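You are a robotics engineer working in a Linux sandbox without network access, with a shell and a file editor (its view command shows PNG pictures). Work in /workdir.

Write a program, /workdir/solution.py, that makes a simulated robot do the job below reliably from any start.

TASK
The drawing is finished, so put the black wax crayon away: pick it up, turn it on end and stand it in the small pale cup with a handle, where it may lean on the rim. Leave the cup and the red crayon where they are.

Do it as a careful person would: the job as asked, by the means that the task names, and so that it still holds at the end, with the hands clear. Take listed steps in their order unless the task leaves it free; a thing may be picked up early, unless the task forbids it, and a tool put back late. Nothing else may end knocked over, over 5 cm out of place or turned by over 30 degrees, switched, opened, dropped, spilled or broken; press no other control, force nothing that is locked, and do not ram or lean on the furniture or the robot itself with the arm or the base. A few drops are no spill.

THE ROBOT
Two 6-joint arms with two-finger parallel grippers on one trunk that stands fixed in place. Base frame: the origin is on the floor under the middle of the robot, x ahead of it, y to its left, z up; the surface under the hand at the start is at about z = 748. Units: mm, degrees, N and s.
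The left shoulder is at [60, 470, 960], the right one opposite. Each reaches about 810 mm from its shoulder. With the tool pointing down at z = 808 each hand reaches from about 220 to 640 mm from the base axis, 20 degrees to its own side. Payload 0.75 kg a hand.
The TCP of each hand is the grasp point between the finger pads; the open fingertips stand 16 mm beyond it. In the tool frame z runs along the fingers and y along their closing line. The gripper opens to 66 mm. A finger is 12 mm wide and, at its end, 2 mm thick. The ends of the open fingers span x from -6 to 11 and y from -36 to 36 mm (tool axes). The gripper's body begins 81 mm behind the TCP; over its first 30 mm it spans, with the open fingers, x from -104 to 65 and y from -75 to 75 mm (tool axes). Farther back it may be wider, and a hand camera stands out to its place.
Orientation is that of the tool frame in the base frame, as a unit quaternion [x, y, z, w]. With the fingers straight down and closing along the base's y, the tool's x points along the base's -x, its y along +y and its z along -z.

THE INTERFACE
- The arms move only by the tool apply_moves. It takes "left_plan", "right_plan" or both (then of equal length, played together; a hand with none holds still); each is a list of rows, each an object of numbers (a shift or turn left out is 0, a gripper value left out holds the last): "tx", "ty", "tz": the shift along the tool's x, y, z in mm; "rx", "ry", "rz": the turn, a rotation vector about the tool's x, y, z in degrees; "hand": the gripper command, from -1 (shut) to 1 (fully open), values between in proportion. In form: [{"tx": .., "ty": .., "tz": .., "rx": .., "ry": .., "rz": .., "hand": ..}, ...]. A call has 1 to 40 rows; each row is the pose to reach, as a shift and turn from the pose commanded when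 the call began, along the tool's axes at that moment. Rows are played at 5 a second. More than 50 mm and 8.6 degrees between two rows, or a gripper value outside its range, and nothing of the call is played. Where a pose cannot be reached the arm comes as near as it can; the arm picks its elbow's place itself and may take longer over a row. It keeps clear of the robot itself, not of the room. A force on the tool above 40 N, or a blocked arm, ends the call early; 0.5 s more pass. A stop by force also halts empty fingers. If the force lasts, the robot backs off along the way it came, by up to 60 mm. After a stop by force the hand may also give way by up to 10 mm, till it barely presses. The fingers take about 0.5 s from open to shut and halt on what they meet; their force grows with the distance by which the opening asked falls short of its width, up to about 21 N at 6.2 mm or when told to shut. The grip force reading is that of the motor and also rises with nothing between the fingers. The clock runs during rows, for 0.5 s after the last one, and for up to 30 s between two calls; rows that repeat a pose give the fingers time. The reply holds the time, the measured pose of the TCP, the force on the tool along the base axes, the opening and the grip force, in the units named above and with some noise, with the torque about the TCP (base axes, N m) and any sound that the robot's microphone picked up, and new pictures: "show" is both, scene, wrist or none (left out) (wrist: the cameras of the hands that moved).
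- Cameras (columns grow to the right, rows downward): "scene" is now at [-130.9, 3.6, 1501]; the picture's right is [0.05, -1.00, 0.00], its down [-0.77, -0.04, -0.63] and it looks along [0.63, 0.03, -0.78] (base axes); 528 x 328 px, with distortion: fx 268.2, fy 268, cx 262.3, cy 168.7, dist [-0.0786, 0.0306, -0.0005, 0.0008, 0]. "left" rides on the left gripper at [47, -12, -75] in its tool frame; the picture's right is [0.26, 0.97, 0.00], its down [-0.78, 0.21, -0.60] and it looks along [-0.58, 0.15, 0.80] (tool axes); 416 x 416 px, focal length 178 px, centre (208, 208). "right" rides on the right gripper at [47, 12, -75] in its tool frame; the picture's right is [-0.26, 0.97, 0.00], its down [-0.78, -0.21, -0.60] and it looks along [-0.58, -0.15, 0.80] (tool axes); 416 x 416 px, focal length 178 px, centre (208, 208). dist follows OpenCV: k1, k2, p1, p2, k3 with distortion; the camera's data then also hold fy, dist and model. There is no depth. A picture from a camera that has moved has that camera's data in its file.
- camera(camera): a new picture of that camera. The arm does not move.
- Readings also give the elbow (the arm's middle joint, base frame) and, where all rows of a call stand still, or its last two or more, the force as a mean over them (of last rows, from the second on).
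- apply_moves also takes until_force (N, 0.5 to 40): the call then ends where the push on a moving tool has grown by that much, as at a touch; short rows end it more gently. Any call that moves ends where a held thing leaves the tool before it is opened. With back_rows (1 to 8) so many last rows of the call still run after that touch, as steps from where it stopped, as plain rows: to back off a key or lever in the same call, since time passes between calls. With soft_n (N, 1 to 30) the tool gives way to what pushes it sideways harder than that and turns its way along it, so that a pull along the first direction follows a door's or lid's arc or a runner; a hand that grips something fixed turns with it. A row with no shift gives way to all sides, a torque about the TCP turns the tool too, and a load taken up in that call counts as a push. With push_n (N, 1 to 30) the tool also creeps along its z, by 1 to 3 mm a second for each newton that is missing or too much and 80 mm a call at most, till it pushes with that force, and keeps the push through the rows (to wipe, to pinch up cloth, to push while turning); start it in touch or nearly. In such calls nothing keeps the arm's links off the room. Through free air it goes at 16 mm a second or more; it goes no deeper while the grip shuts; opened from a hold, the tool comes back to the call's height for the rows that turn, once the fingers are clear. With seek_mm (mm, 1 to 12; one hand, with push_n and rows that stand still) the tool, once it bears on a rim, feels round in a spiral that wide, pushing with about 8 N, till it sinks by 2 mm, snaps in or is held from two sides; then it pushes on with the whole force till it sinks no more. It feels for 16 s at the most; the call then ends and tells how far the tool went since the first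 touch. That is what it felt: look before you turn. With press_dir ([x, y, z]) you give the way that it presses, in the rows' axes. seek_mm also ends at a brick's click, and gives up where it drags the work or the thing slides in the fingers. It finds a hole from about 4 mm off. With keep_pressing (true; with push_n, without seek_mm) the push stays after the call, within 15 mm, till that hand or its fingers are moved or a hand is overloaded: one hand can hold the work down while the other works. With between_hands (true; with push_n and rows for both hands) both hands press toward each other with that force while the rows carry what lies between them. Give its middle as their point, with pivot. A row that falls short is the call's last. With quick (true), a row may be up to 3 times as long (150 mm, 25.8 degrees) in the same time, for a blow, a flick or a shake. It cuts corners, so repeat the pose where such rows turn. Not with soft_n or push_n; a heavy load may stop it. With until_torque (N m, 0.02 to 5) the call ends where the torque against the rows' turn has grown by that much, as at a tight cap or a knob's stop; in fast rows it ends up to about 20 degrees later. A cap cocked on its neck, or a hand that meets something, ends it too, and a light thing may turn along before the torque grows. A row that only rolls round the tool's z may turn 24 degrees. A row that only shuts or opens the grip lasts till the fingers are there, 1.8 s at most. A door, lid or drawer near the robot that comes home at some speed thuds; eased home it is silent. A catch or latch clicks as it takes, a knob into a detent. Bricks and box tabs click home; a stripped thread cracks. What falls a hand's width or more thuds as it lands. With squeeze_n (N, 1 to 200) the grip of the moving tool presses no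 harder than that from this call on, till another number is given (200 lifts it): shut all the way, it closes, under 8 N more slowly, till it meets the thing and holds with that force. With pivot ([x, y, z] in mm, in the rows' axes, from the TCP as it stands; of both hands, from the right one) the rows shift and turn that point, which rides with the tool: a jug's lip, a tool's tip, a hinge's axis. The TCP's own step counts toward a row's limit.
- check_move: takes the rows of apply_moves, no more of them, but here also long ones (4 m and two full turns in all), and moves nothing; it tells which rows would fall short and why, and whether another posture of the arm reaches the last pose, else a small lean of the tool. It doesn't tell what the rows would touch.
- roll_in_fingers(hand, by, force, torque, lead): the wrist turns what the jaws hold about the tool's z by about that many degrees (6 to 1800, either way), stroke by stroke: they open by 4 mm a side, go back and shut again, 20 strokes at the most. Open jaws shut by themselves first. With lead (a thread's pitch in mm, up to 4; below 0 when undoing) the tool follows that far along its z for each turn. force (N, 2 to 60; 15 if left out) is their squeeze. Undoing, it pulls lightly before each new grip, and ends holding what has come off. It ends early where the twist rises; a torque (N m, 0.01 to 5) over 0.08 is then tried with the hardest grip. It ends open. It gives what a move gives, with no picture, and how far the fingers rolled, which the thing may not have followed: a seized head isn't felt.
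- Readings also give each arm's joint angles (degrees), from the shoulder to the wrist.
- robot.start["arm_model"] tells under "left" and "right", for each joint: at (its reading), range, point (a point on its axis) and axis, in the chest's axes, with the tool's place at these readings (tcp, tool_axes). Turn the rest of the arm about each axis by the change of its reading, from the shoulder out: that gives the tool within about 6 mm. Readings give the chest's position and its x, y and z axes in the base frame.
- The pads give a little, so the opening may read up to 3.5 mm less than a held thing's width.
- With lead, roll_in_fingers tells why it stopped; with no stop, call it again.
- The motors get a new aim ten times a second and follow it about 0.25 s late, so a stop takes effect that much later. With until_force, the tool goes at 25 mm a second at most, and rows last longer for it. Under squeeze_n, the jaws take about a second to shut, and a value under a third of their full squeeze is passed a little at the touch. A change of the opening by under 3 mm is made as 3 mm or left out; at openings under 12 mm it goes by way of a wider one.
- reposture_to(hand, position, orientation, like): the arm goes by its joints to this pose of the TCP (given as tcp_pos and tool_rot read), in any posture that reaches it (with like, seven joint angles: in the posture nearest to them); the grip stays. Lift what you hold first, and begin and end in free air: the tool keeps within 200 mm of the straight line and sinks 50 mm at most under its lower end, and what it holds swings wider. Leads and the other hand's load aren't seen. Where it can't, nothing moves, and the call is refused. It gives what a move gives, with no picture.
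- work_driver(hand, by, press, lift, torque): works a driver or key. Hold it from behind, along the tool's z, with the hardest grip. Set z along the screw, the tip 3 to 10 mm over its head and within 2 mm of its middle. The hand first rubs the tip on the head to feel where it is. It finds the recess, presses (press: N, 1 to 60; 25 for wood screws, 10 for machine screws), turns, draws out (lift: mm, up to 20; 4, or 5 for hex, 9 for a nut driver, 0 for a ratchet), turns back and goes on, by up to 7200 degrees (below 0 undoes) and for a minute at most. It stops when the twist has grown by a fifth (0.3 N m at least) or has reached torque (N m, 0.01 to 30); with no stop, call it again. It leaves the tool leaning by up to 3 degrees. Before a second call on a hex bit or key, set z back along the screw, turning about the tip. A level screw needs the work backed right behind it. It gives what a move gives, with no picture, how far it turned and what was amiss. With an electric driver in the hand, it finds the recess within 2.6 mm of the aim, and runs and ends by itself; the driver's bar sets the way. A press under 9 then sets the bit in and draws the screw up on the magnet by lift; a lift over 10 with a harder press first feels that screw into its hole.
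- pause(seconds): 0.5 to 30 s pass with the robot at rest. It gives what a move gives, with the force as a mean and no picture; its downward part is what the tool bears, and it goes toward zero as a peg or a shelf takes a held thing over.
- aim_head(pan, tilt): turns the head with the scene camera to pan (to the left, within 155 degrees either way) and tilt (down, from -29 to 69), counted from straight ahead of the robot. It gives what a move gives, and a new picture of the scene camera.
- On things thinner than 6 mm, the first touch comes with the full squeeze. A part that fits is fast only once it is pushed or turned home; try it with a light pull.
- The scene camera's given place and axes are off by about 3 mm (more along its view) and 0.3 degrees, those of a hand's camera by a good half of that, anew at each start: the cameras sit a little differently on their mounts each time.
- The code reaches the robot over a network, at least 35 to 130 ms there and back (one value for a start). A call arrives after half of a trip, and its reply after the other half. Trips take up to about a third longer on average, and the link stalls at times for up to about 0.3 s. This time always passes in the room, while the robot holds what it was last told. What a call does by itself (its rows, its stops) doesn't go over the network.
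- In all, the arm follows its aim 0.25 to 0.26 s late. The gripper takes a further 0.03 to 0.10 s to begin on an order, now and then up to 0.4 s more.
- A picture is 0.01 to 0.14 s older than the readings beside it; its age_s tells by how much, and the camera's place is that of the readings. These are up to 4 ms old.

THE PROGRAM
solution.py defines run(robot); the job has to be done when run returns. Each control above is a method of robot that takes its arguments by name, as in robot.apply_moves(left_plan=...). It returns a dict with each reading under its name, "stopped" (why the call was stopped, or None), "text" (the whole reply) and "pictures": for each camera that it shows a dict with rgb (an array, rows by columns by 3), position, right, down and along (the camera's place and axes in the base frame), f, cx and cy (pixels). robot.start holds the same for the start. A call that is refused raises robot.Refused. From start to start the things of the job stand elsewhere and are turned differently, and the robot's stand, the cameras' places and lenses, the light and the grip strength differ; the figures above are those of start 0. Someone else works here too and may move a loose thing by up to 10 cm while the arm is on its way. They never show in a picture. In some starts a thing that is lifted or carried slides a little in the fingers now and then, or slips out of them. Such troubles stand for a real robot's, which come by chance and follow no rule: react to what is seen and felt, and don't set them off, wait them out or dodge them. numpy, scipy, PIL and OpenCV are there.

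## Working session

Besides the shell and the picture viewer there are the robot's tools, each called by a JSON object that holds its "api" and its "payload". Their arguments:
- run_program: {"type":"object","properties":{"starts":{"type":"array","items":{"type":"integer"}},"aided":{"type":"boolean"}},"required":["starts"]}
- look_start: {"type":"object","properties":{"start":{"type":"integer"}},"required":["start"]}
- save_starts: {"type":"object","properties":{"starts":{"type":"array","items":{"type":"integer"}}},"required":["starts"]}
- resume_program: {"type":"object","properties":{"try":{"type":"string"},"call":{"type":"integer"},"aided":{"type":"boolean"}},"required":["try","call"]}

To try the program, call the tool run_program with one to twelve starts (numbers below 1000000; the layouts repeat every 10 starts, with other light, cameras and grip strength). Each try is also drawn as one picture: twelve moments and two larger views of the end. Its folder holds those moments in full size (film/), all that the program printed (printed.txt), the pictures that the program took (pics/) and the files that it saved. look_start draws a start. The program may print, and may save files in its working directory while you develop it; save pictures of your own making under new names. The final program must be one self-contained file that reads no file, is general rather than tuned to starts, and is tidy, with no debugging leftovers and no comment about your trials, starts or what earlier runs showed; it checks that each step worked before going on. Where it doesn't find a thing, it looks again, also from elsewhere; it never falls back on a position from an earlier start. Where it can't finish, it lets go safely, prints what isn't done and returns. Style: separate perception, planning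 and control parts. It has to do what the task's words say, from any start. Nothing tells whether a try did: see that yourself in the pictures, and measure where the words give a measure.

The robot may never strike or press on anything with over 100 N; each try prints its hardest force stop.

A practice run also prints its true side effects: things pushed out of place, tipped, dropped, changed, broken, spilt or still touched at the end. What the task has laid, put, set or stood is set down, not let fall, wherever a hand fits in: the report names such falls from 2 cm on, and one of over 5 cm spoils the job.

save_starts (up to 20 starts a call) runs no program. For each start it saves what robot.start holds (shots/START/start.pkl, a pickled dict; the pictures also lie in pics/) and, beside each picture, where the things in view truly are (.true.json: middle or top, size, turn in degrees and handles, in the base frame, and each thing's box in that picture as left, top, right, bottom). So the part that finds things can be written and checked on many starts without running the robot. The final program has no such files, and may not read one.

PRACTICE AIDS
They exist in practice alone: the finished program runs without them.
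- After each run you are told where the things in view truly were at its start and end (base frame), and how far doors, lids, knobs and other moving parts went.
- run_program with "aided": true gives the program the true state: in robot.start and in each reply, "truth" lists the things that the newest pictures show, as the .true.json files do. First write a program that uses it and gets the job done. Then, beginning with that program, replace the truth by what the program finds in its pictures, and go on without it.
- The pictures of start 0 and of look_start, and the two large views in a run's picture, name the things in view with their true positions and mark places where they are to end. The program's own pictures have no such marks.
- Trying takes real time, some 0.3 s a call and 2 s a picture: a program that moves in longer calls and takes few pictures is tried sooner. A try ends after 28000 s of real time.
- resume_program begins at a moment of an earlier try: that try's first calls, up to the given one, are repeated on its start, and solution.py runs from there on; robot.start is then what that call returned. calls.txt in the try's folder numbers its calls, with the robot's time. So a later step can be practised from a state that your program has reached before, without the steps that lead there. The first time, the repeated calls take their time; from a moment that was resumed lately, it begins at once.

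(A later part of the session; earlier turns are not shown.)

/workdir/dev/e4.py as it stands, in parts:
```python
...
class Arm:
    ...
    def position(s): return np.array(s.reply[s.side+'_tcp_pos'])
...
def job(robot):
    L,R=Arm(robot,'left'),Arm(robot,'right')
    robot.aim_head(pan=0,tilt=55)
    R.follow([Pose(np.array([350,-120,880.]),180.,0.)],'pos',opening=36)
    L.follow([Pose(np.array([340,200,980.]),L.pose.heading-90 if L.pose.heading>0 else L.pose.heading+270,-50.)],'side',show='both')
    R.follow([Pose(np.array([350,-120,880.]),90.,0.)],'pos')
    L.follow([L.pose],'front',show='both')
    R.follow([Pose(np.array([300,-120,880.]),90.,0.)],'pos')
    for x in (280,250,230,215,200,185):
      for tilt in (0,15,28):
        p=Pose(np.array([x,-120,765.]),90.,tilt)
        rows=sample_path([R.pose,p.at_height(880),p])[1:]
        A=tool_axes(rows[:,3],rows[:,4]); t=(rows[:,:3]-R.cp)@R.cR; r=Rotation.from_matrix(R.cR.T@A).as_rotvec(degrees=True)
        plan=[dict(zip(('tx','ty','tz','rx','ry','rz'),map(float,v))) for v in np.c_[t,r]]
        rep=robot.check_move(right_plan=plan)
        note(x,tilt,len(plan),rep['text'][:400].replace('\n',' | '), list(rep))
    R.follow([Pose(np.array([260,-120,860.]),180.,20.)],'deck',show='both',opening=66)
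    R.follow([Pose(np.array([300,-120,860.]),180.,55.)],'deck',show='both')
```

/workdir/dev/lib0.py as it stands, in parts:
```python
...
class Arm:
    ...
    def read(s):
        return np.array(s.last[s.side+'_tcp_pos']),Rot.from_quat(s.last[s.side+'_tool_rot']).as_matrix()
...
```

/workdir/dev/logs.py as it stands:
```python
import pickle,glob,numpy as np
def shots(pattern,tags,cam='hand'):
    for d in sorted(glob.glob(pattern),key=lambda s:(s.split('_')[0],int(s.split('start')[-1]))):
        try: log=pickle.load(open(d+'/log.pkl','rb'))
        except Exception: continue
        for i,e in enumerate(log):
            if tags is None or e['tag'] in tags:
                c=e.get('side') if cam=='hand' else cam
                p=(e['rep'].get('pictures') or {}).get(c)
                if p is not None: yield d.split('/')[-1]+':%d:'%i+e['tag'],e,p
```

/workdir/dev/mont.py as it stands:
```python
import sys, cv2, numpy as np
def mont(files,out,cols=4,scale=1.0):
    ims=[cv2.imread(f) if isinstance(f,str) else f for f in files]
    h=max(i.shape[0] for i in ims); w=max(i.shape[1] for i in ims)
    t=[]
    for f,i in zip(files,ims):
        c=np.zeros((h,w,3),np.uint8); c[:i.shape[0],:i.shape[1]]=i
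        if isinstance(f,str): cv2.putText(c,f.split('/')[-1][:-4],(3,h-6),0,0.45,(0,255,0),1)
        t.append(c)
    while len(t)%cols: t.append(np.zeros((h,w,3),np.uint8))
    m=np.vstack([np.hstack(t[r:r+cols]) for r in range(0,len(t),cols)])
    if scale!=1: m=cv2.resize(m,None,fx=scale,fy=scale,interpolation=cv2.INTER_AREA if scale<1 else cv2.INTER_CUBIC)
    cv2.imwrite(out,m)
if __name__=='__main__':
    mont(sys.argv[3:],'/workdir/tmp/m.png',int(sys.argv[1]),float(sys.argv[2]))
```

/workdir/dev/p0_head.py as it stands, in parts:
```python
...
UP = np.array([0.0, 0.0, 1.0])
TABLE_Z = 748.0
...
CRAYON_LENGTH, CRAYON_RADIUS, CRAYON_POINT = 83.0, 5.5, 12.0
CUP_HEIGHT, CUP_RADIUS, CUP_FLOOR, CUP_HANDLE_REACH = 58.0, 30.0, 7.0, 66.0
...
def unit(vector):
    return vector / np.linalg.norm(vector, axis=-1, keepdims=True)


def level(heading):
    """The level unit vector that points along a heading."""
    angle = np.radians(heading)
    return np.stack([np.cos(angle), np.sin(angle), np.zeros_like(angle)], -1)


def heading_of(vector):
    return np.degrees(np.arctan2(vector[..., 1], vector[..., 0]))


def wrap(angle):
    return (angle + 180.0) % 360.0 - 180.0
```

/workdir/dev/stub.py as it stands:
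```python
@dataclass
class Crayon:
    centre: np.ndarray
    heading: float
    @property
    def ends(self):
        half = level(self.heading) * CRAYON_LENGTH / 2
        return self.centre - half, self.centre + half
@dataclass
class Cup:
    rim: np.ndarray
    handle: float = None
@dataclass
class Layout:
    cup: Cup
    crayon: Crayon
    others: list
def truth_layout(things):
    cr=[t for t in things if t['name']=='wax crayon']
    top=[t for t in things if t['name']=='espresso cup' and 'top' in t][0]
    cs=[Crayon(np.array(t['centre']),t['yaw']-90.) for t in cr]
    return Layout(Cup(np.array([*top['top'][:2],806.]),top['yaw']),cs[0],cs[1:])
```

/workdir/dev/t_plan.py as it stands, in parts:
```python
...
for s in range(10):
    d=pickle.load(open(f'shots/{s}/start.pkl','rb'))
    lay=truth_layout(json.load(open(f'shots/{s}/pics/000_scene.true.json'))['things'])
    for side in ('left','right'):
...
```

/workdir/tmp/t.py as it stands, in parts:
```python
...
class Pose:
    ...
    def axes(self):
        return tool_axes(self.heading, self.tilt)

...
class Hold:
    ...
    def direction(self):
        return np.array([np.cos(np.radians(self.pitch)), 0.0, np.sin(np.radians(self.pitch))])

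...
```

View /workdir/tmp/m.png

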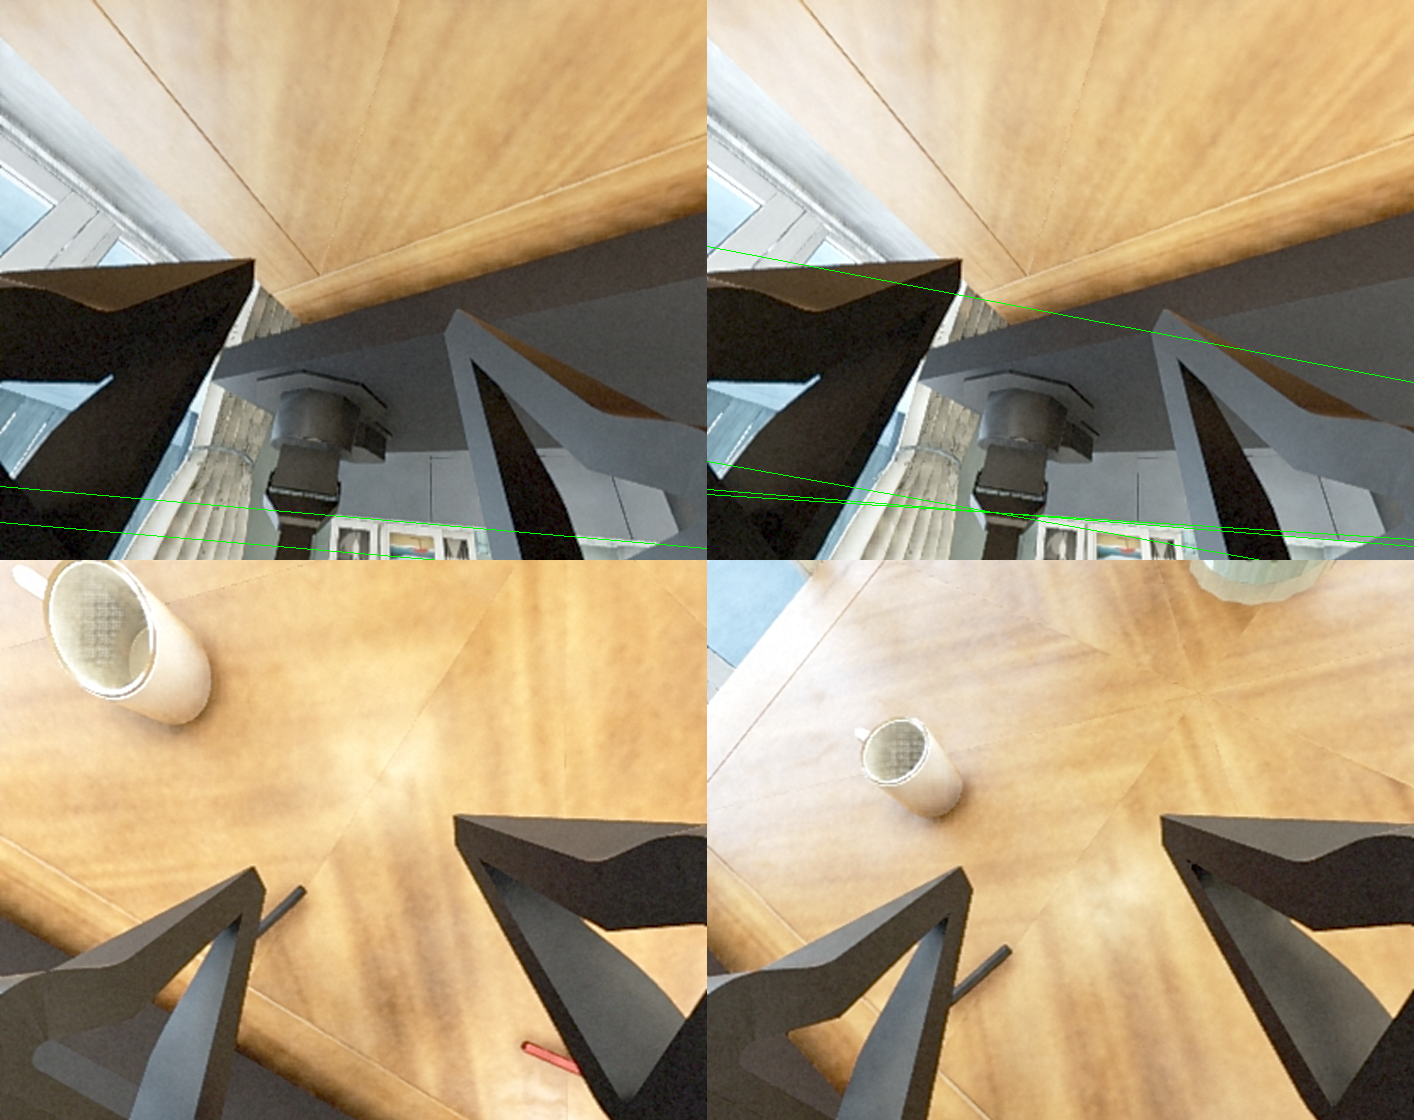

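```bash
cd /workdir; grep -E "^(pos|side|front|deck) " runs/005_start0/trace.txt | cut -c1-230; python3 - <<'E'
import pickle
log=pickle.load(open('runs/005_start0/log.pkl','rb'))
for e in log[1:4]:
    r=e['rep']; print([ (k,v) for k,v in r.items() if not k.startswith(('left_','right_','chest','text','pictures','truth'))])
E
```

```text
pos 10.6 [ 350. -120.  880.  180.    0.] err [-7.6 -1.9 60.2] [   1.2   -0.3 -134.4] F [-0.4, 0.2, 5.0] q [51.3, 19.7, 0.0, 86.3, -0.7, 73.2, -174.2] 36.1 0.1 []
side 16.6 [340. 200. 980.  90. -50.] err [29.3 16.4 -1.7] [  11.7  -30.1 -132.7] F [-11.4, 10.0, -4.1] q [40.2, 26.2, 0.0, 72.0, -1.9, 106.2, 174.5] 66.1 0.1 []
pos 20.2 [ 350. -120.  880.   90.    0.] err [-8.7 -2.2 57.4] [   1.    -0.4 -132.9] F [-1.6, -1.6, 2.2] q [51.3, 19.8, 0.0, 86.6, -0.7, 73.0, -85.6] 36.1 0.0 []
front 21.3 [340. 200. 980.  90. -50.] err [29.9 16.3 -1.8] [  11.7  -30.1 -132.7] F [-8.6, 6.7, -1.8] q [40.2, 26.3, 0.0, 71.9, -1.8, 106.3, 174.5] 66.1 0.0 []
pos 22.7 [ 300. -120.  880.   90.    0.] err [72.5 34.3 57.3] [   0.8   -0.6 -133.2] F [-14.2, -16.4, -4.5] q [51.2, 29.4, 0.0, 71.2, -0.8, 79.1, -85.5] 36.1 0.0 []
deck 29.4 [ 260. -120.  860.  180.   20.] err [141.1  63.5  40.1] [  -1.3   -1.7 -133.5] F [12.4, 17.3, -1.1] q [51.4, 27.8, 0.0, 83.3, -3.0, 50.4, -173.8] 66.1 0.0 []
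deck 31.4 [ 300. -120.  860.  180.   55.] err [83.  38.9 45.6] [  -8.9   -4.5 -133.3] F [9.4, 11.5, -6.6] q [52.1, 14.2, 0.0, 116.3, -61.4, 5.1, -115.2] 66.1 0.0 []
[('stopped', None), ('time_s', 10.6), ('right hand out of reach, approached as far as the arm can', 'row 1 (row 1: joint 6 at its end (1 is at the shoulder); short by 3.0 mm and 6.0 degrees)'), ("right joints allow a turn about the tool's z of", [350.0, 0.0]), ('head pan, tilt', [-0.1, 55.0])]
[('stopped', None), ('time_s', 16.6), ('left hand out of reach, approached as far as the arm can', 'row 1 (row 1: joint 6 at its end (1 is at the shoulder); short by 3.0 mm and 6.0 degrees)'), ("left joints allow a turn about the tool's z of", [350.0, 0.0]), ('head pan, tilt', [-0.1, 55.0])]
[('stopped', None), ('time_s', 20.2), ("right joints allow a turn about the tool's z of", [260.0, -90.0]), ('head pan, tilt', [-0.1, 55.0])]
```

```bash
cd /workdir; python3 - <<'E'
s=open('dev/e4.py').read()
s=s.replace("    robot.aim_head","    L.pose.heading%=360; R.pose.heading%=360\n    robot.aim_head").replace("L.pose.heading-90 if L.pose.heading>0 else L.pose.heading+270","90.")
s=s.replace("[340,200,980.]","[340,90,930.]")
open('dev/e4.py','w').write(s)
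E
cat dev/p0_head.py dev/stub.py dev/p2_plan.py dev/e4.py > solution.py
```

```text
(no output)
```

{"api": "run_program", "payload": {"starts": [0], "aided": true}}

```text
start 0: the program ran to its end; ended at 22 s after 26 calls; force stops 0; side effects: none; picture: runs/006_start0/film.png
truly, at the start (base frame, mm): wax crayon middle [301.0, -27.0, 753.0], turned 77.0 degrees; espresso cup top [415.0, 116.0, 755.0], turned 92.0 degrees; espresso cup middle [414.0, 133.0, 777.0], turned 92.0 degrees; wax crayon middle [340.0, -318.0, 753.0], turned -170.0 degrees
truly, at the end (base frame, mm): wax crayon middle [301.0, -27.0, 753.0], turned 77.0 degrees; espresso cup top [415.0, 116.0, 755.0], turned 92.0 degrees; espresso cup middle [414.0, 133.0, 777.0], turned 92.0 degrees; wax crayon middle [340.0, -318.0, 753.0], turned -170.0 degrees
```

```bash
cd /workdir; grep -E "^(250|230|215|200|185) " runs/006_start0/trace.txt | sed "s/\['stopped.*//; s/right hand would fall short//" | cut -c1-170; python3 - <<'E'
import sys; sys.path.insert(0,'dev')
from logs import *; from mont import mont; import cv2
from scipy.spatial.transform import Rotation
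ims=[]
def proj(p,P):
    R=np.array([p['right'],p['down'],p['along']]); q=(np.atleast_2d(P)-p['position'])@R.T
    return np.c_[p['cx']+p['f']*q[:,0]/q[:,2],p['cy']+p['f']*q[:,1]/q[:,2]]
for n,e,p in shots('runs/006_*',['side','front','deck']):
    im=(255*(p['rgb'][:,:,::-1]/255.)**0.6).astype(np.uint8); im=cv2.resize(im,None,fx=1.4,fy=1.4,interpolation=cv2.INTER_CUBIC)
    if e['tag']!='deck':
        R=Rotation.from_quat(e['rep']['right_tool_rot']).as_matrix(); t=np.array(e['rep']['right_tcp_pos'])
        for z in (-81,-111):
            u=proj(p,t+np.array([[-104,-75,z],[-104,75,z],[65,75,z],[65,-75,z]])@R.T)*1.4
            cv2.polylines(im,[u.astype(np.int32)],True,(0,255,0),1)
        for u in proj(p,t+np.array([[0,18,16],[0,-18,16],[0,0,-200]])@R.T)*1.4: cv2.circle(im,tuple(u.astype(int)),3,(0,0,255),-1)
    ims.append(im[:480])
mont(ims,'tmp/m.png',2)
E
```

```text
250 0 6 every row is in reach 
250 15 7 every row is in reach 
250 28 9 every row is in reach 
230 0 7 every row is in reach 
230 15 7 every row is in reach 
230 28 9 : row 9 (row 9: the arm would meet the robot's body; short by 10.0 mm and 0.0 degrees; no clear posture reaches the last pose from here; it does with the tool tu
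215 0 7 : row 6, 7 (row 6: the arm would meet the robot's body; short by 4.0 mm and 0.0 degrees; no clear posture reaches the last pose from here; it does with the tool t
215 15 7 : row 6, 7 (row 6: the arm would meet the robot's body; short by 10.0 mm and 0.0 degrees; no clear posture reaches the last pose from here; it does with the tool
215 28 9 : row 8, 9 (row 8: the arm would meet the robot's body; short by 18.0 mm and 0.0 degrees; no clear posture reaches the last pose from here; it does with the tool
200 0 8 : row 6, 7, 8 (row 6: the arm would meet the robot's body; short by 8.0 mm and 0.0 degrees; no clear posture reaches the last pose from here; it does with the too
200 15 8 : row 6, 7, 8 (row 6: the arm would meet the robot's body; short by 11.0 mm and 0.0 degrees; no clear posture reaches the last pose from here; it does with the t
200 28 9 : row 7, 8, 9 (row 7: the arm would meet the robot's body; short by 12.0 mm and 0.0 degrees; no clear posture reaches the last pose from here; it does with the t
185 0 8 : row 6, 7, 8 (row 6: the arm would meet the robot's body; short by 25.0 mm and 0.0 degrees; no clear posture reaches the last pose from here) 
185 15 8 : row 6, 7, 8 (row 6: the arm would meet the robot's body; short by 25.0 mm and 0.0 degrees; no clear posture reaches the last pose from here) 
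185 28 9 : row 7, 8, 9 (row 7: the arm would meet the robot's body; short by 25.0 mm and 0.0 degrees; no clear posture reaches the last pose from here) 
```

View /workdir/tmp/m.png

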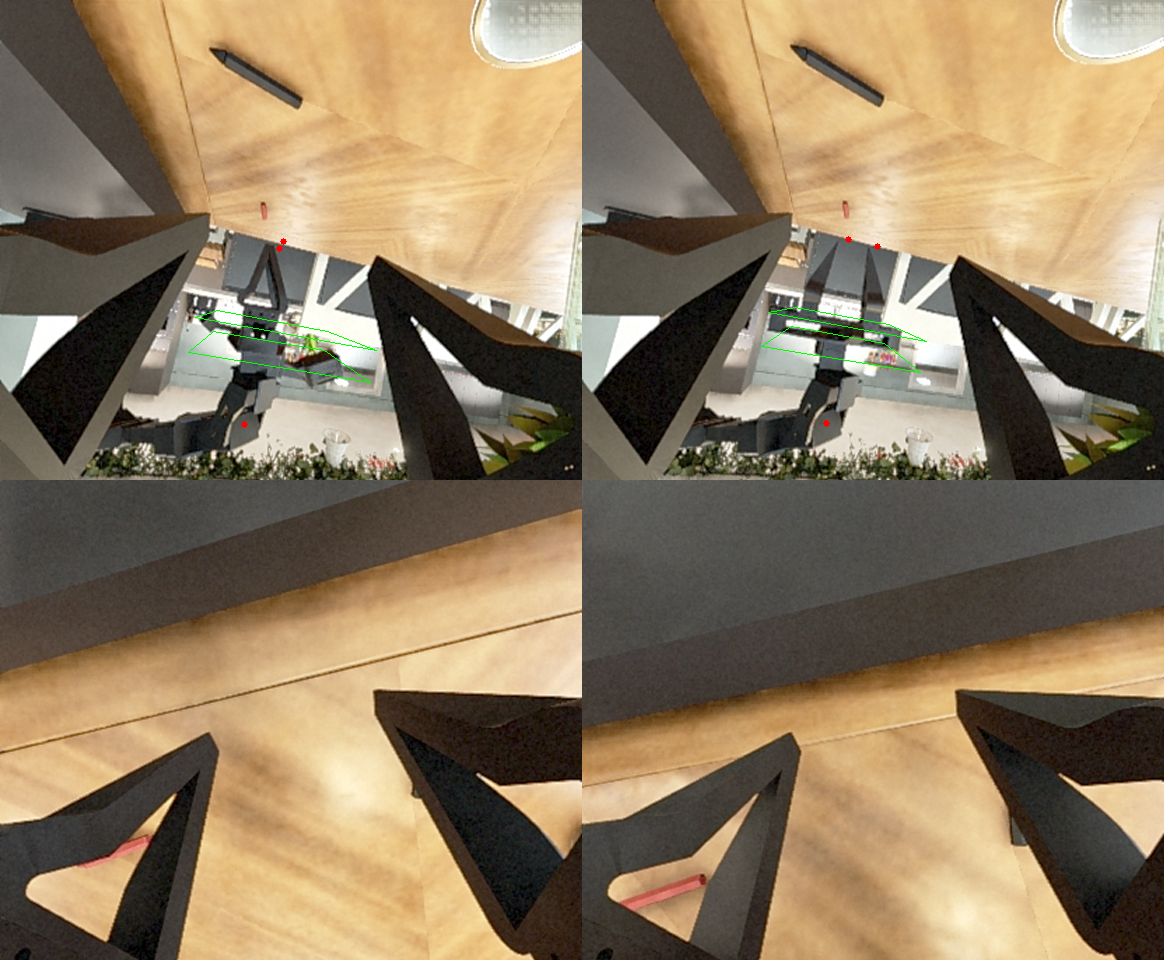

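{"api": "save_starts", "payload": {"starts": [20,21,22,23,24,25,26,27,28,29,30,31,32,33,34,35,36,37,38,39]}}

```text
shots/20: start.pkl, pics/000_scene.true.json, pics/000_right.true.json, pics/000_left.true.json
shots/21: start.pkl, pics/000_scene.true.json, pics/000_right.true.json, pics/000_left.true.json
shots/22: start.pkl, pics/000_scene.true.json, pics/000_right.true.json, pics/000_left.true.json
shots/23: start.pkl, pics/000_scene.true.json, pics/000_right.true.json, pics/000_left.true.json
shots/24: start.pkl, pics/000_scene.true.json, pics/000_right.true.json, pics/000_left.true.json
shots/25: start.pkl, pics/000_scene.true.json, pics/000_right.true.json, pics/000_left.true.json
shots/26: start.pkl, pics/000_scene.true.json, pics/000_right.true.json, pics/000_left.true.json
shots/27: start.pkl, pics/000_scene.true.json, pics/000_right.true.json, pics/000_left.true.json
shots/28: start.pkl, pics/000_scene.true.json, pics/000_right.true.json, pics/000_left.true.json
shots/29: start.pkl, pics/000_scene.true.json, pics/000_right.true.json, pics/000_left.true.json
shots/30: start.pkl, pics/000_scene.true.json, pics/000_right.true.json, pics/000_left.true.json
shots/31: start.pkl, pics/000_scene.true.json, pics/000_right.true.json, pics/000_left.true.json
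shots/32: start.pkl, pics/000_scene.true.json, pics/000_right.true.json, pics/000_left.true.json
shots/33: start.pkl, pics/000_scene.true.json, pics/000_right.true.json, pics/000_left.true.json
shots/34: start.pkl, pics/000_scene.true.json, pics/000_right.true.json, pics/000_left.true.json
shots/35: start.pkl, pics/000_scene.true.json, pics/000_right.true.json, pics/000_left.true.json
shots/36: start.pkl, pics/000_scene.true.json, pics/000_right.true.json, pics/000_left.true.json
shots/37: start.pkl, pics/000_scene.true.json, pics/000_right.true.json, pics/000_left.true.json
shots/38: start.pkl, pics/000_scene.true.json, pics/000_right.true.json, pics/000_left.true.json
shots/39: start.pkl, pics/000_scene.true.json, pics/000_right.true.json, pics/000_left.true.json
```

{"api": "save_starts", "payload": {"starts": [40,41,42,43,44,45,46,47,48,49,52,62,72,82,51,61,54,64,59,69]}}

```text
shots/40: start.pkl, pics/000_scene.true.json, pics/000_right.true.json, pics/000_left.true.json
shots/41: start.pkl, pics/000_scene.true.json, pics/000_right.true.json, pics/000_left.true.json
shots/42: start.pkl, pics/000_scene.true.json, pics/000_right.true.json, pics/000_left.true.json
shots/43: start.pkl, pics/000_scene.true.json, pics/000_right.true.json, pics/000_left.true.json
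shots/44: start.pkl, pics/000_scene.true.json, pics/000_right.true.json, pics/000_left.true.json
shots/45: start.pkl, pics/000_scene.true.json, pics/000_right.true.json, pics/000_left.true.json
shots/46: start.pkl, pics/000_scene.true.json, pics/000_right.true.json, pics/000_left.true.json
shots/47: start.pkl, pics/000_scene.true.json, pics/000_right.true.json, pics/000_left.true.json
shots/48: start.pkl, pics/000_scene.true.json, pics/000_right.true.json, pics/000_left.true.json
shots/49: start.pkl, pics/000_scene.true.json, pics/000_right.true.json, pics/000_left.true.json
shots/52: start.pkl, pics/000_scene.true.json, pics/000_right.true.json, pics/000_left.true.json
shots/62: start.pkl, pics/000_scene.true.json, pics/000_right.true.json, pics/000_left.true.json
shots/72: start.pkl, pics/000_scene.true.json, pics/000_right.true.json, pics/000_left.true.json
shots/82: start.pkl, pics/000_scene.true.json, pics/000_right.true.json, pics/000_left.true.json
shots/51: start.pkl, pics/000_scene.true.json, pics/000_right.true.json, pics/000_left.true.json
shots/61: start.pkl, pics/000_scene.true.json, pics/000_right.true.json, pics/000_left.true.json
shots/54: start.pkl, pics/000_scene.true.json, pics/000_right.true.json, pics/000_left.true.json
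shots/64: start.pkl, pics/000_scene.true.json, pics/000_right.true.json, pics/000_left.true.json
shots/59: start.pkl, pics/000_scene.true.json, pics/000_right.true.json, pics/000_left.true.json
shots/69: start.pkl, pics/000_scene.true.json, pics/000_right.true.json, pics/000_left.true.json
```

```bash
cd /workdir; python3 - <<'E'
import sys,glob,json,pickle; sys.path.insert(0,'dev')
from mont import mont; import cv2, numpy as np
ims=[];models=set()
for s in sorted(int(x.split('/')[1]) for x in glob.glob('shots/*')):
    d=pickle.load(open(f'shots/{s}/start.pkl','rb')); p=d['pictures']['scene']; models.add((p.get('model'),p['rgb'].shape,d['pictures']['left']['rgb'].shape,d['pictures']['left'].get('model'),d['pictures']['right']['f']))
    T=json.load(open(f'shots/{s}/pics/000_scene.true.json'))['things']
    t=[t for t in T if t['name']=='espresso cup' and 'box' in t]
    if not t: print('no cup',s); continue
    if t[0]['foot_top_z']!=[748,806]: print(s,t)
    b=t[0]['box']; u,v=(b[0]+b[2])//2,(b[1]+b[3])//2
    im=cv2.resize(p['rgb'][v-21:v+21,u-21:u+21,::-1],None,fx=3,fy=3,interpolation=cv2.INTER_CUBIC); cv2.putText(im,str(s),(2,10),0,0.4,(0,0,0)); ims.append(im)
print(models)
mont(ims,'tmp/m.png',12)
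E
```

```text
{('radial', (328, 528, 3), (416, 416, 3), None, 178.5)}
```

View /workdir/tmp/m.png

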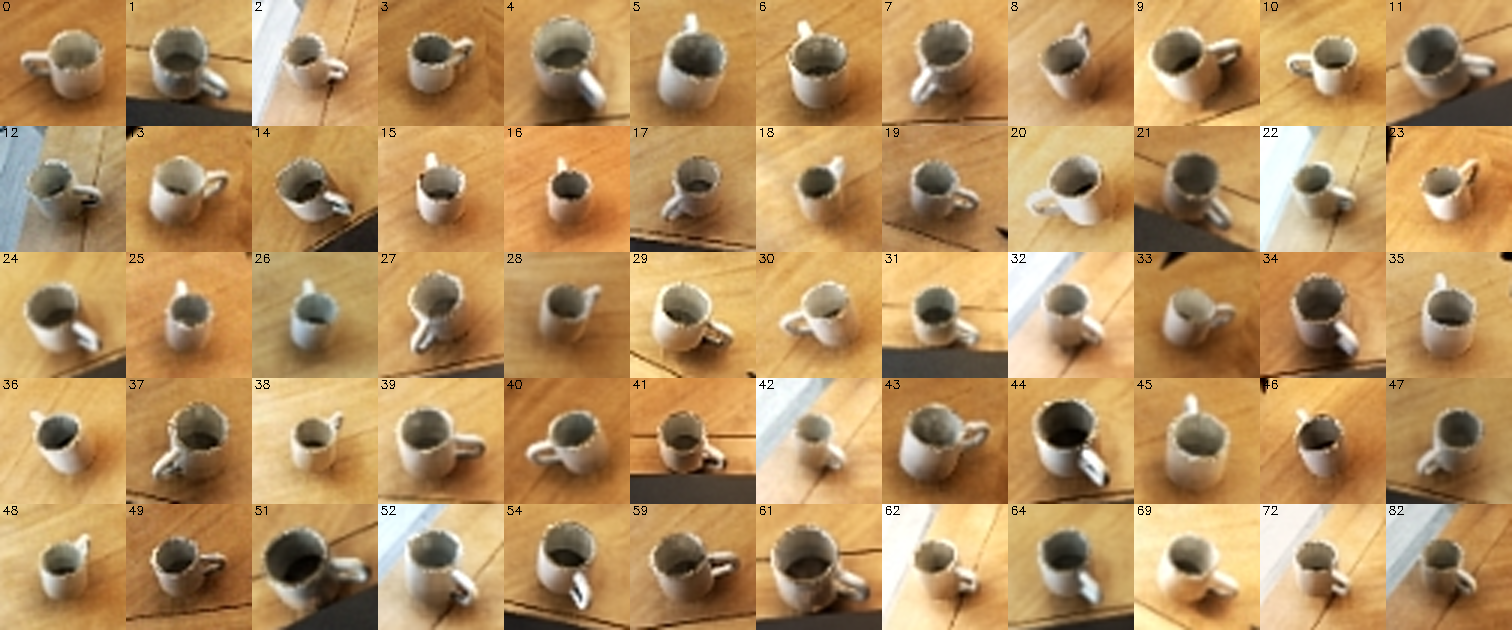

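```bash
cd /workdir; cat > dev/p1_see.py <<'E'
# ---------------------------------------------------------------- perception

TABLE_AREA = ((150.0, 680.0), (-620.0, 620.0))      # x and y ranges in which things are sought
RIM_RINGS = ((29.3, 1.5), (25.7, 1.0))              # radius, and depth under the cup's top
CUP_FOOT_ROUNDING = 12.0
HANDLE_LINE = ((42, 11), (50, 10), (57, 14), (60, 22), (57, 31), (50, 38))   # likewise


@dataclass
class Crayon:
    """A crayon that lies on the table."""
    centre: np.ndarray
    heading: float

    @property
    def ends(self):
        half = level(self.heading) * CRAYON_LENGTH / 2
        return self.centre - half, self.centre + half

    def is_near(self, other, distance, angle):
        turn = wrap(2 * (self.heading - other.heading)) / 2
        return np.linalg.norm(self.centre - other.centre) < distance and abs(turn) < angle


@dataclass
class Cup:
    """The middle of the cup's top, its axis, and its handle's heading where that is known."""
    rim: np.ndarray
    axis: np.ndarray
    handle: float = None


@dataclass
class Layout:
    cup: Cup
    crayon: Crayon
    others: list


class View:
    """A picture with its camera."""

    def __init__(self, picture):
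        self.rgb = np.asarray(picture["rgb"], np.float32) / 255.0
        self.position = np.asarray(picture["position"], float)
        self.axes = np.array([picture["right"], picture["down"], picture["along"]], float)
        self.focal = np.array([picture["f"], picture.get("fy", picture["f"])], float)
        self.centre = np.array([picture["cx"], picture["cy"]], float) - 0.5
        self.dist = np.asarray(picture.get("dist", np.zeros(5)), float)
        self.hidden = np.zeros(self.rgb.shape[:2], bool)

    def project(self, points):
        seen = (points - self.position) @ self.axes.T
        flat = np.clip(seen[..., :2] / np.maximum(seen[..., 2:], 1.0), -20.0, 20.0)
        if self.dist.any():
            k1, k2, p1, p2, k3 = self.dist
            x, y = flat[..., 0], flat[..., 1]
            r2 = np.minimum(x * x + y * y, 2.0)
            gain = 1 + r2 * (k1 + r2 * (k2 + r2 * k3))
            flat = np.stack([x * gain + 2 * p1 * x * y + p2 * (r2 + 2 * x * x),
                             y * gain + 2 * p2 * x * y + p1 * (r2 + 2 * y * y)], -1)
        return flat * self.focal + self.centre

    def rays(self, pixels):
        flat = (np.reshape(pixels, (-1, 1, 2)) - self.centre) / self.focal
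        flat = cv2.undistortPoints(flat, np.eye(3), self.dist)[:, 0]
        return np.c_[flat, np.ones(len(flat))] @ self.axes

    def on_level(self, pixels, z):
        rays = self.rays(pixels)
        return self.position + rays * (z - self.position[2]) / np.minimum(rays[:, 2:], -1e-3)

    def sample(self, image, points, outside=np.nan):
        """The values of a one-channel image where the points appear."""
        pixels = self.project(points)
        return ndimage.map_coordinates(image, [pixels[..., 1], pixels[..., 0]], order=1, cval=outside)

    def hide(self, points, border=3):
        """Marks what lies behind the convex hull of the points as unseen."""
        hull = cv2.convexHull(np.round(self.project(points)).astype(np.int32))
        mask = np.zeros(self.hidden.shape, np.uint8)
        cv2.fillConvexPoly(mask, hull, 1)
        cv2.polylines(mask, [hull], True, 1, 2 * border)
        self.hidden |= mask > 0

    @property
    def warmth(self):
        """How orange each pixel is: high on the wood, low on the cup."""
        red, blue = self.rgb[..., 0], self.rgb[..., 2]
        return (red - blue) / (red + blue + 0.08)


def finger_hulls(opening):
    """Convex parts that cover the two fingers, in the tool frame."""
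    blade = [(-6, 0, 16), (6, 0, 16), (-6, 2, 16), (6, 2, 16),
             (-22, 0, -48), (14, 0, -48), (-22, 20, -30), (14, 20, -30)]
    root = [(x, y, z) for x in (-22, 18) for y, z in ((0, -48), (16, -30), (34, -30), (42, -48), (42, -72), (0, -72))]
    return [(np.array(part, float) + (0, opening / 2, 0)) * (1, side, 1) for part in (blade, root) for side in (-1, 1)]


def find_crayons(view, size_slack):
    """The black and the red crayons that lie in full view, as two lists.

    Their distance is taken from the table's height; size_slack is the share by
    which their length may then differ from the true one.
    """
    red, green = view.rgb[..., 0], view.rgb[..., 1]
    across = 2 * CRAYON_RADIUS * view.focal[0] / max(view.position[2] - TABLE_Z, 60.0)
    kernel = cv2.getStructuringElement(cv2.MORPH_ELLIPSE, (2 * int(1.2 * across + 3) + 1,) * 2)

    def against_surroundings(channel):
        around = cv2.morphologyEx(cv2.GaussianBlur(channel, (0, 0), 1.0), cv2.MORPH_CLOSE, kernel)
        return channel / (around + 0.02)

    hue = (green + 0.03) / (red + 0.03)
    is_red = (against_surroundings(hue) < 0.75) & (hue < 0.5) & (red > 0.25)
    is_dark = (against_surroundings(red) < (0.42 if across > 7 else 0.62)) & ~is_red
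    if across > 7:
        is_dark = ndimage.binary_opening(is_dark, np.ones((3, 3)))
    black = lying_sticks(view, is_dark & ~view.hidden, size_slack, lambda blob: np.median(hue[blob]) > 0.52)
    return black, lying_sticks(view, is_red & ~view.hidden, 0.6, lambda blob: True)


def lying_sticks(view, mask, size_slack, has_colour):
    """The blobs of a mask that have a crayon's shape and wood around them."""
    labels, count = ndimage.label(mask, np.ones((3, 3)))
    warmth = view.warmth
    found = []
    for index in np.flatnonzero(np.bincount(labels.ravel(), minlength=count + 1)[1:] >= 15) + 1:
        blob = labels == index
        points = view.on_level(np.argwhere(blob)[:, ::-1], TABLE_Z + CRAYON_RADIUS)
        middle = points.mean(0)
        along, aside = np.linalg.svd(points - middle, full_matrices=False)[2][:2]
        ahead = (points - middle) @ along
        length, width = np.ptp(ahead), np.sqrt(12) * np.std((points - middle) @ aside)
        inside = all(low < value < high for value, (low, high) in zip(middle, TABLE_AREA))
        if not (inside and abs(length / CRAYON_LENGTH - 1) < size_slack and 4.0 < width < 0.3 * length):
            continue
        around = ndimage.binary_dilation(blob, iterations=5) & ~ndimage.binary_dilation(blob, iterations=2)
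        if has_colour(blob) and np.mean(warmth[around & ~view.hidden] > 0.06) > 0.55:
            found.append((blob, points))
    return found


def crayon_from_afar(points):
    middle = points.mean(0)
    along = np.linalg.svd(points - middle, full_matrices=False)[2][0]
    ahead = (points - middle) @ along
    return Crayon(middle + along * (ahead.max() + ahead.min()) / 2, float(heading_of(along)))


class Edges:
    """How strongly a view shows an edge at each pixel and in each direction."""

    DIRECTIONS = 12
    UNSEEN = 0.22

    def __init__(self, view, spread):
        self.view = view
        image = cv2.GaussianBlur(np.sqrt(view.rgb + 0.02), (0, 0), 0.7)
        gx, gy = (cv2.Sobel(image, cv2.CV_32F, *order, scale=0.125) for order in ((1, 0), (0, 1)))
        xx, xy, yy = ((a * b).sum(-1) for a, b in ((gx, gx), (gx, gy), (gy, gy)))
        layers = []
        for angle in np.linspace(0, np.pi, self.DIRECTIONS + 1):
            cos, sin = float(np.cos(angle)), float(np.sin(angle))
            along = np.maximum(cos * cos * xx + 2 * cos * sin * xy + sin * sin * yy, 0)
            strength = np.maximum(np.sqrt(np.maximum(xx + yy - along, 0)) - 1.5 * np.sqrt(along), 0)
            layer = np.where(view.hidden, np.float32(self.UNSEEN), strength / (strength + 0.025))
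            layers.append(cv2.GaussianBlur(layer, (0, 0), spread))
        self.layers = np.array(layers)

    def along(self, points, tangents):
        pixels = self.view.project(points)
        step = self.view.project(points + tangents) - pixels
        layer = np.arctan2(step[..., 1], step[..., 0]) % np.pi * self.DIRECTIONS / np.pi
        return ndimage.map_coordinates(self.layers, [layer, pixels[..., 1], pixels[..., 0]],
                                       order=1, cval=self.UNSEEN)


def cup_contours(rims, axis, eye, count):
    """Points and tangents on the rim's two rings (first) and on the outline of each cup."""
    to_eye = eye - rims
    flat = to_eye - np.outer(to_eye @ axis, axis)
    near = unit(flat)[:, None]
    aside = np.cross(axis, near)
    rims = rims[:, None]

    def spokes(angles):
        cos, sin = np.cos(angles)[..., None], np.sin(angles)[..., None]
        return cos * near + sin * aside, cos * aside - sin * near

    outward, round_about = spokes(np.linspace(0, 2 * np.pi, count, endpoint=False)[None])
    points = [rims + radius * outward - depth * axis for radius, depth in RIM_RINGS]
    tangents = [round_about] * len(RIM_RINGS)

    flank = np.arccos(np.minimum(CUP_RADIUS / np.linalg.norm(flat, axis=1), 1.0))[:, None]
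    depths = np.linspace(8.0, CUP_HEIGHT - CUP_FOOT_ROUNDING, count // 4)[:, None]
    for side in (-1, 1):
        points.append(rims + CUP_RADIUS * spokes(side * flank)[0] - depths * axis)
        tangents.append(np.broadcast_to(axis, points[-1].shape))

    outward, round_about = spokes(flank * np.linspace(-0.85, 0.85, count // 3))
    core = rims + (CUP_RADIUS - CUP_FOOT_ROUNDING) * outward - (CUP_HEIGHT - CUP_FOOT_ROUNDING) * axis
    points.append(core + CUP_FOOT_ROUNDING * unit(np.cross(round_about, eye - core)))
    tangents.append(round_about)
    return np.concatenate(points, 1), np.concatenate(tangents, 1)


def cup_fit(edges, rims, axis, count):
    return edges.along(*cup_contours(rims, axis, edges.view.position, count)).mean(1)


def best_apart(points, scores, distance, count):
    """The best points, each at least that distance from the better ones."""
    chosen = []
    scores = scores.copy()
    while len(chosen) < count and np.isfinite(scores).any():
        chosen.append(points[np.argmax(scores)])
        scores[np.linalg.norm(points - chosen[-1], axis=1) < distance] = -np.inf
    return chosen


def grid(*ranges):
    return np.stack(np.meshgrid(*ranges, indexing="ij"), -1).reshape(-1, len(ranges))


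def find_cup(view):
    """The cup anywhere on the table, seen from afar: a pale thing with its outline, or None."""
    warmth, edges = view.warmth, Edges(view, 0.6)
    circle = level(np.arange(0.0, 360.0, 30.0))
    mouth = np.r_[16 * circle[::2], 8 * circle[1::4]]
    wood = 62 * circle - 40 * UP

    def score(rims):
        inside = view.sample(warmth, rims[:, None] + mouth, 1.0).mean(1)
        around = np.quantile(view.sample(warmth, rims[:, None] + wood, 0.0), 0.55, axis=1)
        lit = view.sample(view.rgb[..., 1], rims[:, None] + 27 * circle, 0.0).mean(1)
        paleness = np.clip((around - inside) / np.maximum(around, 0.15), 0.0, 0.4) / 0.4 * (lit > 0.22)
        scores = np.zeros(len(rims))
        likely = paleness > 0.2
        scores[likely] = paleness[likely] * cup_fit(edges, rims[likely], UP, 24)
        return scores

    rims = grid(*(np.arange(low + 30, high - 30, 5.0) for low, high in TABLE_AREA), [TABLE_Z + CUP_HEIGHT])
    nearby = grid(np.arange(-4.0, 5.0), np.arange(-4.0, 5.0), [0.0])
    rims = np.concatenate([rim + nearby for rim in best_apart(rims, score(rims), 15.0, 6)])
    scores = score(rims)
    DEBUG['find_cup'] = (scores.max(), np.max(scores[np.linalg.norm(rims - rims[np.argmax(scores)], axis=1) > 40], initial=0))
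    if scores.max() < 0.25:
        return None
    rim = rims[np.argmax(scores)]
    return Cup(rim, UP, handle_heading(view, rim))


def handle_heading(view, rim):
    """Where a pale arc stands out from the wood beside the cup, or None."""
    headings = np.arange(0.0, 360.0, 5.0)

    def arcs(image, turn):
        return np.stack([view.sample(image, rim + radius * level(headings + turn) - depth * UP, 0.0)
                         for radius, depth in HANDLE_LINE[1:-1]], 1).mean(1)

    blue = view.rgb[..., 2] - 0.4 * view.rgb[..., 0]
    contrast = arcs(blue, 0.0) - np.maximum(arcs(blue, -16.0), arcs(blue, 16.0))
    best = np.argmax(contrast)
    rival = contrast[np.abs(wrap(headings - headings[best])) > 30].max()
    DEBUG['handle'] = (contrast[best], rival)
    return headings[best] if contrast[best] > 0.03 + 1.5 * max(rival, 0.0) else None


def track_cup(view, guess, reach):
    """The cup within reach of a guess, seen from close by, or None."""
    toward = unit(guess.rim - view.position)
    distance = np.linalg.norm(guess.rim - view.position)
    aside = unit(np.cross(toward, UP))
    step = 2.5 * distance / view.focal[0]
    sideways = np.arange(-reach, reach + step, step)
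    offsets = grid(sideways, sideways, np.linspace(-0.6, 0.6, 2 * int(reach / 10) + 3) * reach)
    rims = guess.rim + offsets @ np.array([aside, np.cross(aside, toward), toward])
    coarse, fine = Edges(view, 2.0), Edges(view, 0.8)

    def cup_at(values):
        return values[:3], unit(guess.axis + np.r_[values[3:], 0.0] / 40.0)

    def misfit(values, edges):
        rim, axis = cup_at(values)
        strayed = np.sum(np.square((rim - guess.rim) / reach)) + np.sum(np.square((axis - UP) / 0.1))
        return 0.006 * strayed - cup_fit(edges, rim[None], axis, 48)[0]

    fits = []
    for rim in best_apart(rims, cup_fit(coarse, rims, guess.axis, 16), 6.0, 5):
        values = np.r_[rim, 0.0, 0.0]
        for edges, size in ((coarse, 3.0), (fine, 1.5)):
            simplex = values + np.r_[np.zeros((1, 5)), size * np.eye(5)]
            fit = optimize.minimize(misfit, values, (edges,), "Nelder-Mead",
                                    options=dict(initial_simplex=simplex, xatol=0.15, fatol=1e-3))
            values = fit.x
        fits.append(fit)
    rim, axis = cup_at(min(fits, key=lambda fit: fit.fun).x)

    points, tangents = (part[0, :96] for part in cup_contours(rim[None], axis, view.position, 48))
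    seen = view.sample(view.hidden.astype(np.float32), points, 1.0) < 0.5
    support = fine.along(points, tangents)[seen]
    DEBUG['track'] = (seen.mean(), support.mean() if seen.any() else 0, np.quantile(support, 0.25) if seen.any() else 0, sorted(-f.fun for f in fits)[::-1])
    if seen.mean() < 0.3 or support.mean() < 0.3:
        return None
    return replace(guess, rim=rim, axis=axis)


DEBUG = {}
E
cat > dev/t_scene.py <<'E'
import pickle,json,time,glob,sys
np.set_printoptions(precision=1,suppress=True,linewidth=200)
E1=[];E2=[];S=[]
for s in sorted(int(x.split('/')[1]) for x in glob.glob('shots/*')):
    d=pickle.load(open(f'shots/{s}/start.pkl','rb'))
    T=json.load(open(f'shots/{s%10}/pics/000_scene.true.json'))['things']
    top=[t for t in T if 'top' in t][0]; cr=[t for t in T if t['name']=='wax crayon'][0]
    v=View(d['pictures']['scene']); t0=time.time()
    b,r=find_crayons(v,0.35); cup=find_cup(v)
    b=[crayon_from_afar(p) for _,p in b]
    ce=None if cup is None else cup.rim[:2]-top['top'][:2]
    he=None if cup is None or cup.handle is None else round(wrap(cup.handle-top['yaw']))
    be=[(c.centre[:2]-cr['centre'][:2],round(wrap(2*(c.heading-cr['yaw']+90))/2)) for c in b]
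    S.append(DEBUG['find_cup'])
    if ce is not None: E1.append(ce)
    if b: E2.append(be[0][0])
    if len(b)!=1 or len(r)!=1 or ce is None or he is None or abs(he)>15 or np.abs(ce).max()>14 or np.abs(be[0][0]).max()>14:
        print(s,'cup',ce,he,np.round(np.array(DEBUG['find_cup'])*100),np.round(np.array(DEBUG['handle'])*100),'black',be,'red',len(r),round(time.time()-t0,2))
print(np.mean(E1,0),np.std(E1,0),np.mean(E2,0),np.std(E2,0)); S=np.array(S)*100; print(np.sort(S[:,0])[:8],np.sort(S[:,1])[-8:])
E
cat dev/p0_head.py dev/p1_see.py dev/t_scene.py > tmp/t.py; python3 tmp/t.py
```

```text
0 cup [6. 0.] -2 [44. 27.] [19.  3.] black [(array([ 5.5, -0.2]), 0), (array([  33.3, -288.7]), -71)] red 1 0.88
2 cup [5. 0.] -7 [45. 25.] [13.  2.] black [] red 1 0.39
6 cup [-3. -5.] 3 [46. 29.] [46.  5.] black [(array([ 197.6, -541.4]), 28)] red 1 0.4
7 cup [ 1. -7.] -2 [43. 38.] [32.  2.] black [(array([-1.6,  0.6]), 0), (array([-178.2, -332.5]), 57)] red 1 0.49
8 cup [-2.  5.] 4 [44. 38.] [18.  2.] black [(array([199.6, -28.6]), -48), (array([-5.,  2.]), -1)] red 1 0.39
9 cup [ 7. -4.] -3 [46. 34.] [11.  4.] black [(array([  -5. , -293.4]), 29), (array([ 1.5, -3. ]), -1)] red 1 0.45
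13 cup [ 1. -1.] None [38. 36.] [10.  9.] black [(array([ 268.1, -515.1]), -28), (array([-3.8,  0.8]), 0)] red 1 0.39
14 cup [-1.  6.] -5 [46. 33.] [24.  1.] black [(array([237.5, 172.9]), 69), (array([240.6, 302.2]), 68), (array([-3.9,  5.9]), 0)] red 1 0.39
18 cup [-1. -5.] 4 [44. 41.] [21.  1.] black [(array([293.9,   3.6]), -48), (array([-7.3, -4. ]), -1)] red 1 0.42
20 cup [-2.  5.] None [45. 27.] [11.  8.] black [(array([ 117. , -514.9]), 6), (array([-0.8,  3.9]), 1), (array([ -89.4, -261.5]), -77)] red 1 0.59
21 cup [6. 4.] 0 [46. 22.] [9. 3.] black [(array([ 5.7, -1.9]), 0), (array([-226. , -411.7]), -18)] red 1 0.38
23 cup [-5. -1.] None [43. 33.] [13.  7.] black [(array([-6.1,  0.1]), 0)] red 1 0.42
25 cup [239. 315.] None [46. 45.] [14. 10.] black [(array([-2.8, -2. ]), -1)] red 1 0.46
26 cup [ 228. -215.] None [42. 40.] [4. 2.] black [(array([-2.6, -0.7]), -2)] red 1 0.48
27 cup [ 1. -3.] -7 [41. 23.] [19.  2.] black [(array([-4.4,  3.3]), -1), (array([-177.5, -161.1]), 55)] red 1 0.43
28 cup [-4. -6.] 4 [45. 36.] [22.  1.] black [(array([-6.4, -3.6]), 0), (array([-168.3, -265.1]), -46)] red 1 0.36
30 cup [ 234. -137.] None [37. 35.] [17. 11.] black [(array([ 0.8, -3.3]), 0)] red 1 0.44
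33 cup [-5.  3.] None [39. 26.] [10.  7.] black [(array([-8.2,  4.6]), 1)] red 1 0.39
35 cup [7. 6.] 1 [51. 41.] [35.  2.] black [(array([ 303.7, -128.6]), -42), (array([ 293. , -258.4]), -38), (array([5.3, 5.2]), 0)] red 1 0.48
36 cup [-1. -3.] -2 [52. 32.] [29.  6.] black [(array([ -57.6, -479.8]), -60), (array([ 1. , -5.1]), 0)] red 1 0.48
37 cup [ 0. -1.] -2 [45. 31.] [29.  2.] black [(array([ 193.8, -343.8]), -85), (array([-0.7,  0.9]), -1), (array([  51.2, -329. ]), -34)] red 1 0.41
38 cup [ 277. -275.] None [35. 32.] [8. 7.] black [(array([-1.4, -0. ]), 0), (array([-163.1, -458.5]), -45)] red 1 0.43
39 cup [2. 0.] 2 [49. 36.] [13.  4.] black [(array([-0.9, -3.7]), -1), (array([ -98.9, -542.4]), 14)] red 1 0.44
41 cup [ 2. -2.] -5 [43. 35.] [21.  4.] black [] red 1 0.37
43 cup [3. 0.] None [49. 33.] [13. 10.] black [(array([-0.4,  1.2]), 0), (array([ 137.1, -499.7]), 22)] red 1 0.38
48 cup [-1. -3.] 4 [44. 37.] [26.  1.] black [(array([-3.3, -0.5]), -1), (array([-164.5, -589.6]), -45)] red 1 0.43
49 cup [-3.  0.] 7 [46. 36.] [12.  2.] black [(array([-98.1,  22.1]), 15)] red 1 0.51
51 cup [ 1. -1.] -5 [49. 30.] [29.  5.] black [(array([ -47.3, -197.5]), -34), (array([-1.8, -3. ]), 0)] red 1 0.41
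54 cup [2. 0.] -5 [50. 33.] [47.  2.] black [(array([221.2, 266.2]), 67), (array([219. , 137.2]), 68), (array([ 0.1, -2.1]), 0)] red 1 0.41
59 cup [-1. -1.] None [44. 32.] [6. 3.] black [] red 1 0.39
62 cup [ 246. -469.] None [34. 32.] [8. 4.] black [(array([-3.9, -1.8]), 0)] red 1 0.39
64 cup [3. 1.] -5 [53. 31.] [42.  1.] black [(array([223.3, 156.6]), 69), (array([225.8, 287.5]), 68), (array([-0.4, -0.6]), 0)] red 1 0.4
69 cup [-1. -3.] None [42. 25.] [3. 3.] black [(array([-3.2,  0.1]), 0)] red 1 0.33
72 cup [ 219. -301.] None [32. 32.] [6. 5.] black [(array([-11.7,  -4.6]), -2)] red 1 0.42
82 cup [-5. -2.] -2 [45. 28.] [15.  2.] black [(array([ -36.1, -637.6]), -85)] red 1 0.37
[ 24.8 -18.2] [72.2 94.1] [ 34.  -54.3] [ 92.5 171.6]
[31.6 34.1 34.6 37.1 37.6 38.4 38.7 39.1] [39.  39.1 39.2 39.5 39.8 40.6 40.8 45.3]
```

```bash
cd /workdir; python3 - <<'E'
import sys,glob,json,pickle; sys.path.insert(0,'dev')
from mont import mont; import cv2, numpy as np
ims=[]
for s in (2,6,41,49,59,82,26,12,32,42,21,38,16,46,56,5,15,25,45,72):
    try: d=pickle.load(open(f'shots/{s}/start.pkl','rb'))
    except: continue
    p=d['pictures']['scene']
    T=json.load(open(f'shots/{s}/pics/000_scene.true.json'))['things']
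    b=[t for t in T if t['name']=='wax crayon'][0]['box']; u,v=(b[0]+b[2])//2,(b[1]+b[3])//2
    c=p['rgb'][v-21:v+21,u-21:u+21]
    i=np.unravel_index(np.argmin(c[15:27,15:27,0]),(12,12)); print(s,c[15:27,15:27][i],np.median(c.reshape(-1,3),0),end='; ')
    im=cv2.resize(c[:,:,::-1],None,fx=3.5,fy=3.5,interpolation=cv2.INTER_NEAREST); cv2.putText(im,str(s),(2,10),0,0.4,(0,0,0)); ims.append(im)
mont(ims,'tmp/m.png',10)
E
```

```text
2 [30  0  0] [208. 149.  81.]; 6 [6 0 0] [200. 150.  83.]; 41 [22  0  0] [233. 168.  88.]; 49 [15  0  0] [178. 121.  63.]; 59 [13  0  0] [182. 128.  69.]; 82 [24  0  0] [176. 108.  48.]; 26 [20 12  0] [183. 156. 102.]; 12 [12  2  0] [173. 133.  75.]; 32 [45 15  0] [233. 165.  88.]; 42 [44 11  0] [226. 157.  81.]; 21 [28  5  0] [191. 134.  70.]; 38 [26  2  0] [218. 176. 100.]; 16 [23  0  0] [224. 153.  84.]; 46 [9 0 0] [202. 149.  87.]; 5 [20  8  0] [190. 146.  89.]; 15 [12  0  0] [206. 156.  98.]; 25 [33  9  0] [186. 131.  76.]; 45 [32 20  7] [200. 148.  82.]; 72 [31  5  0] [201. 138.  68.]; 
```

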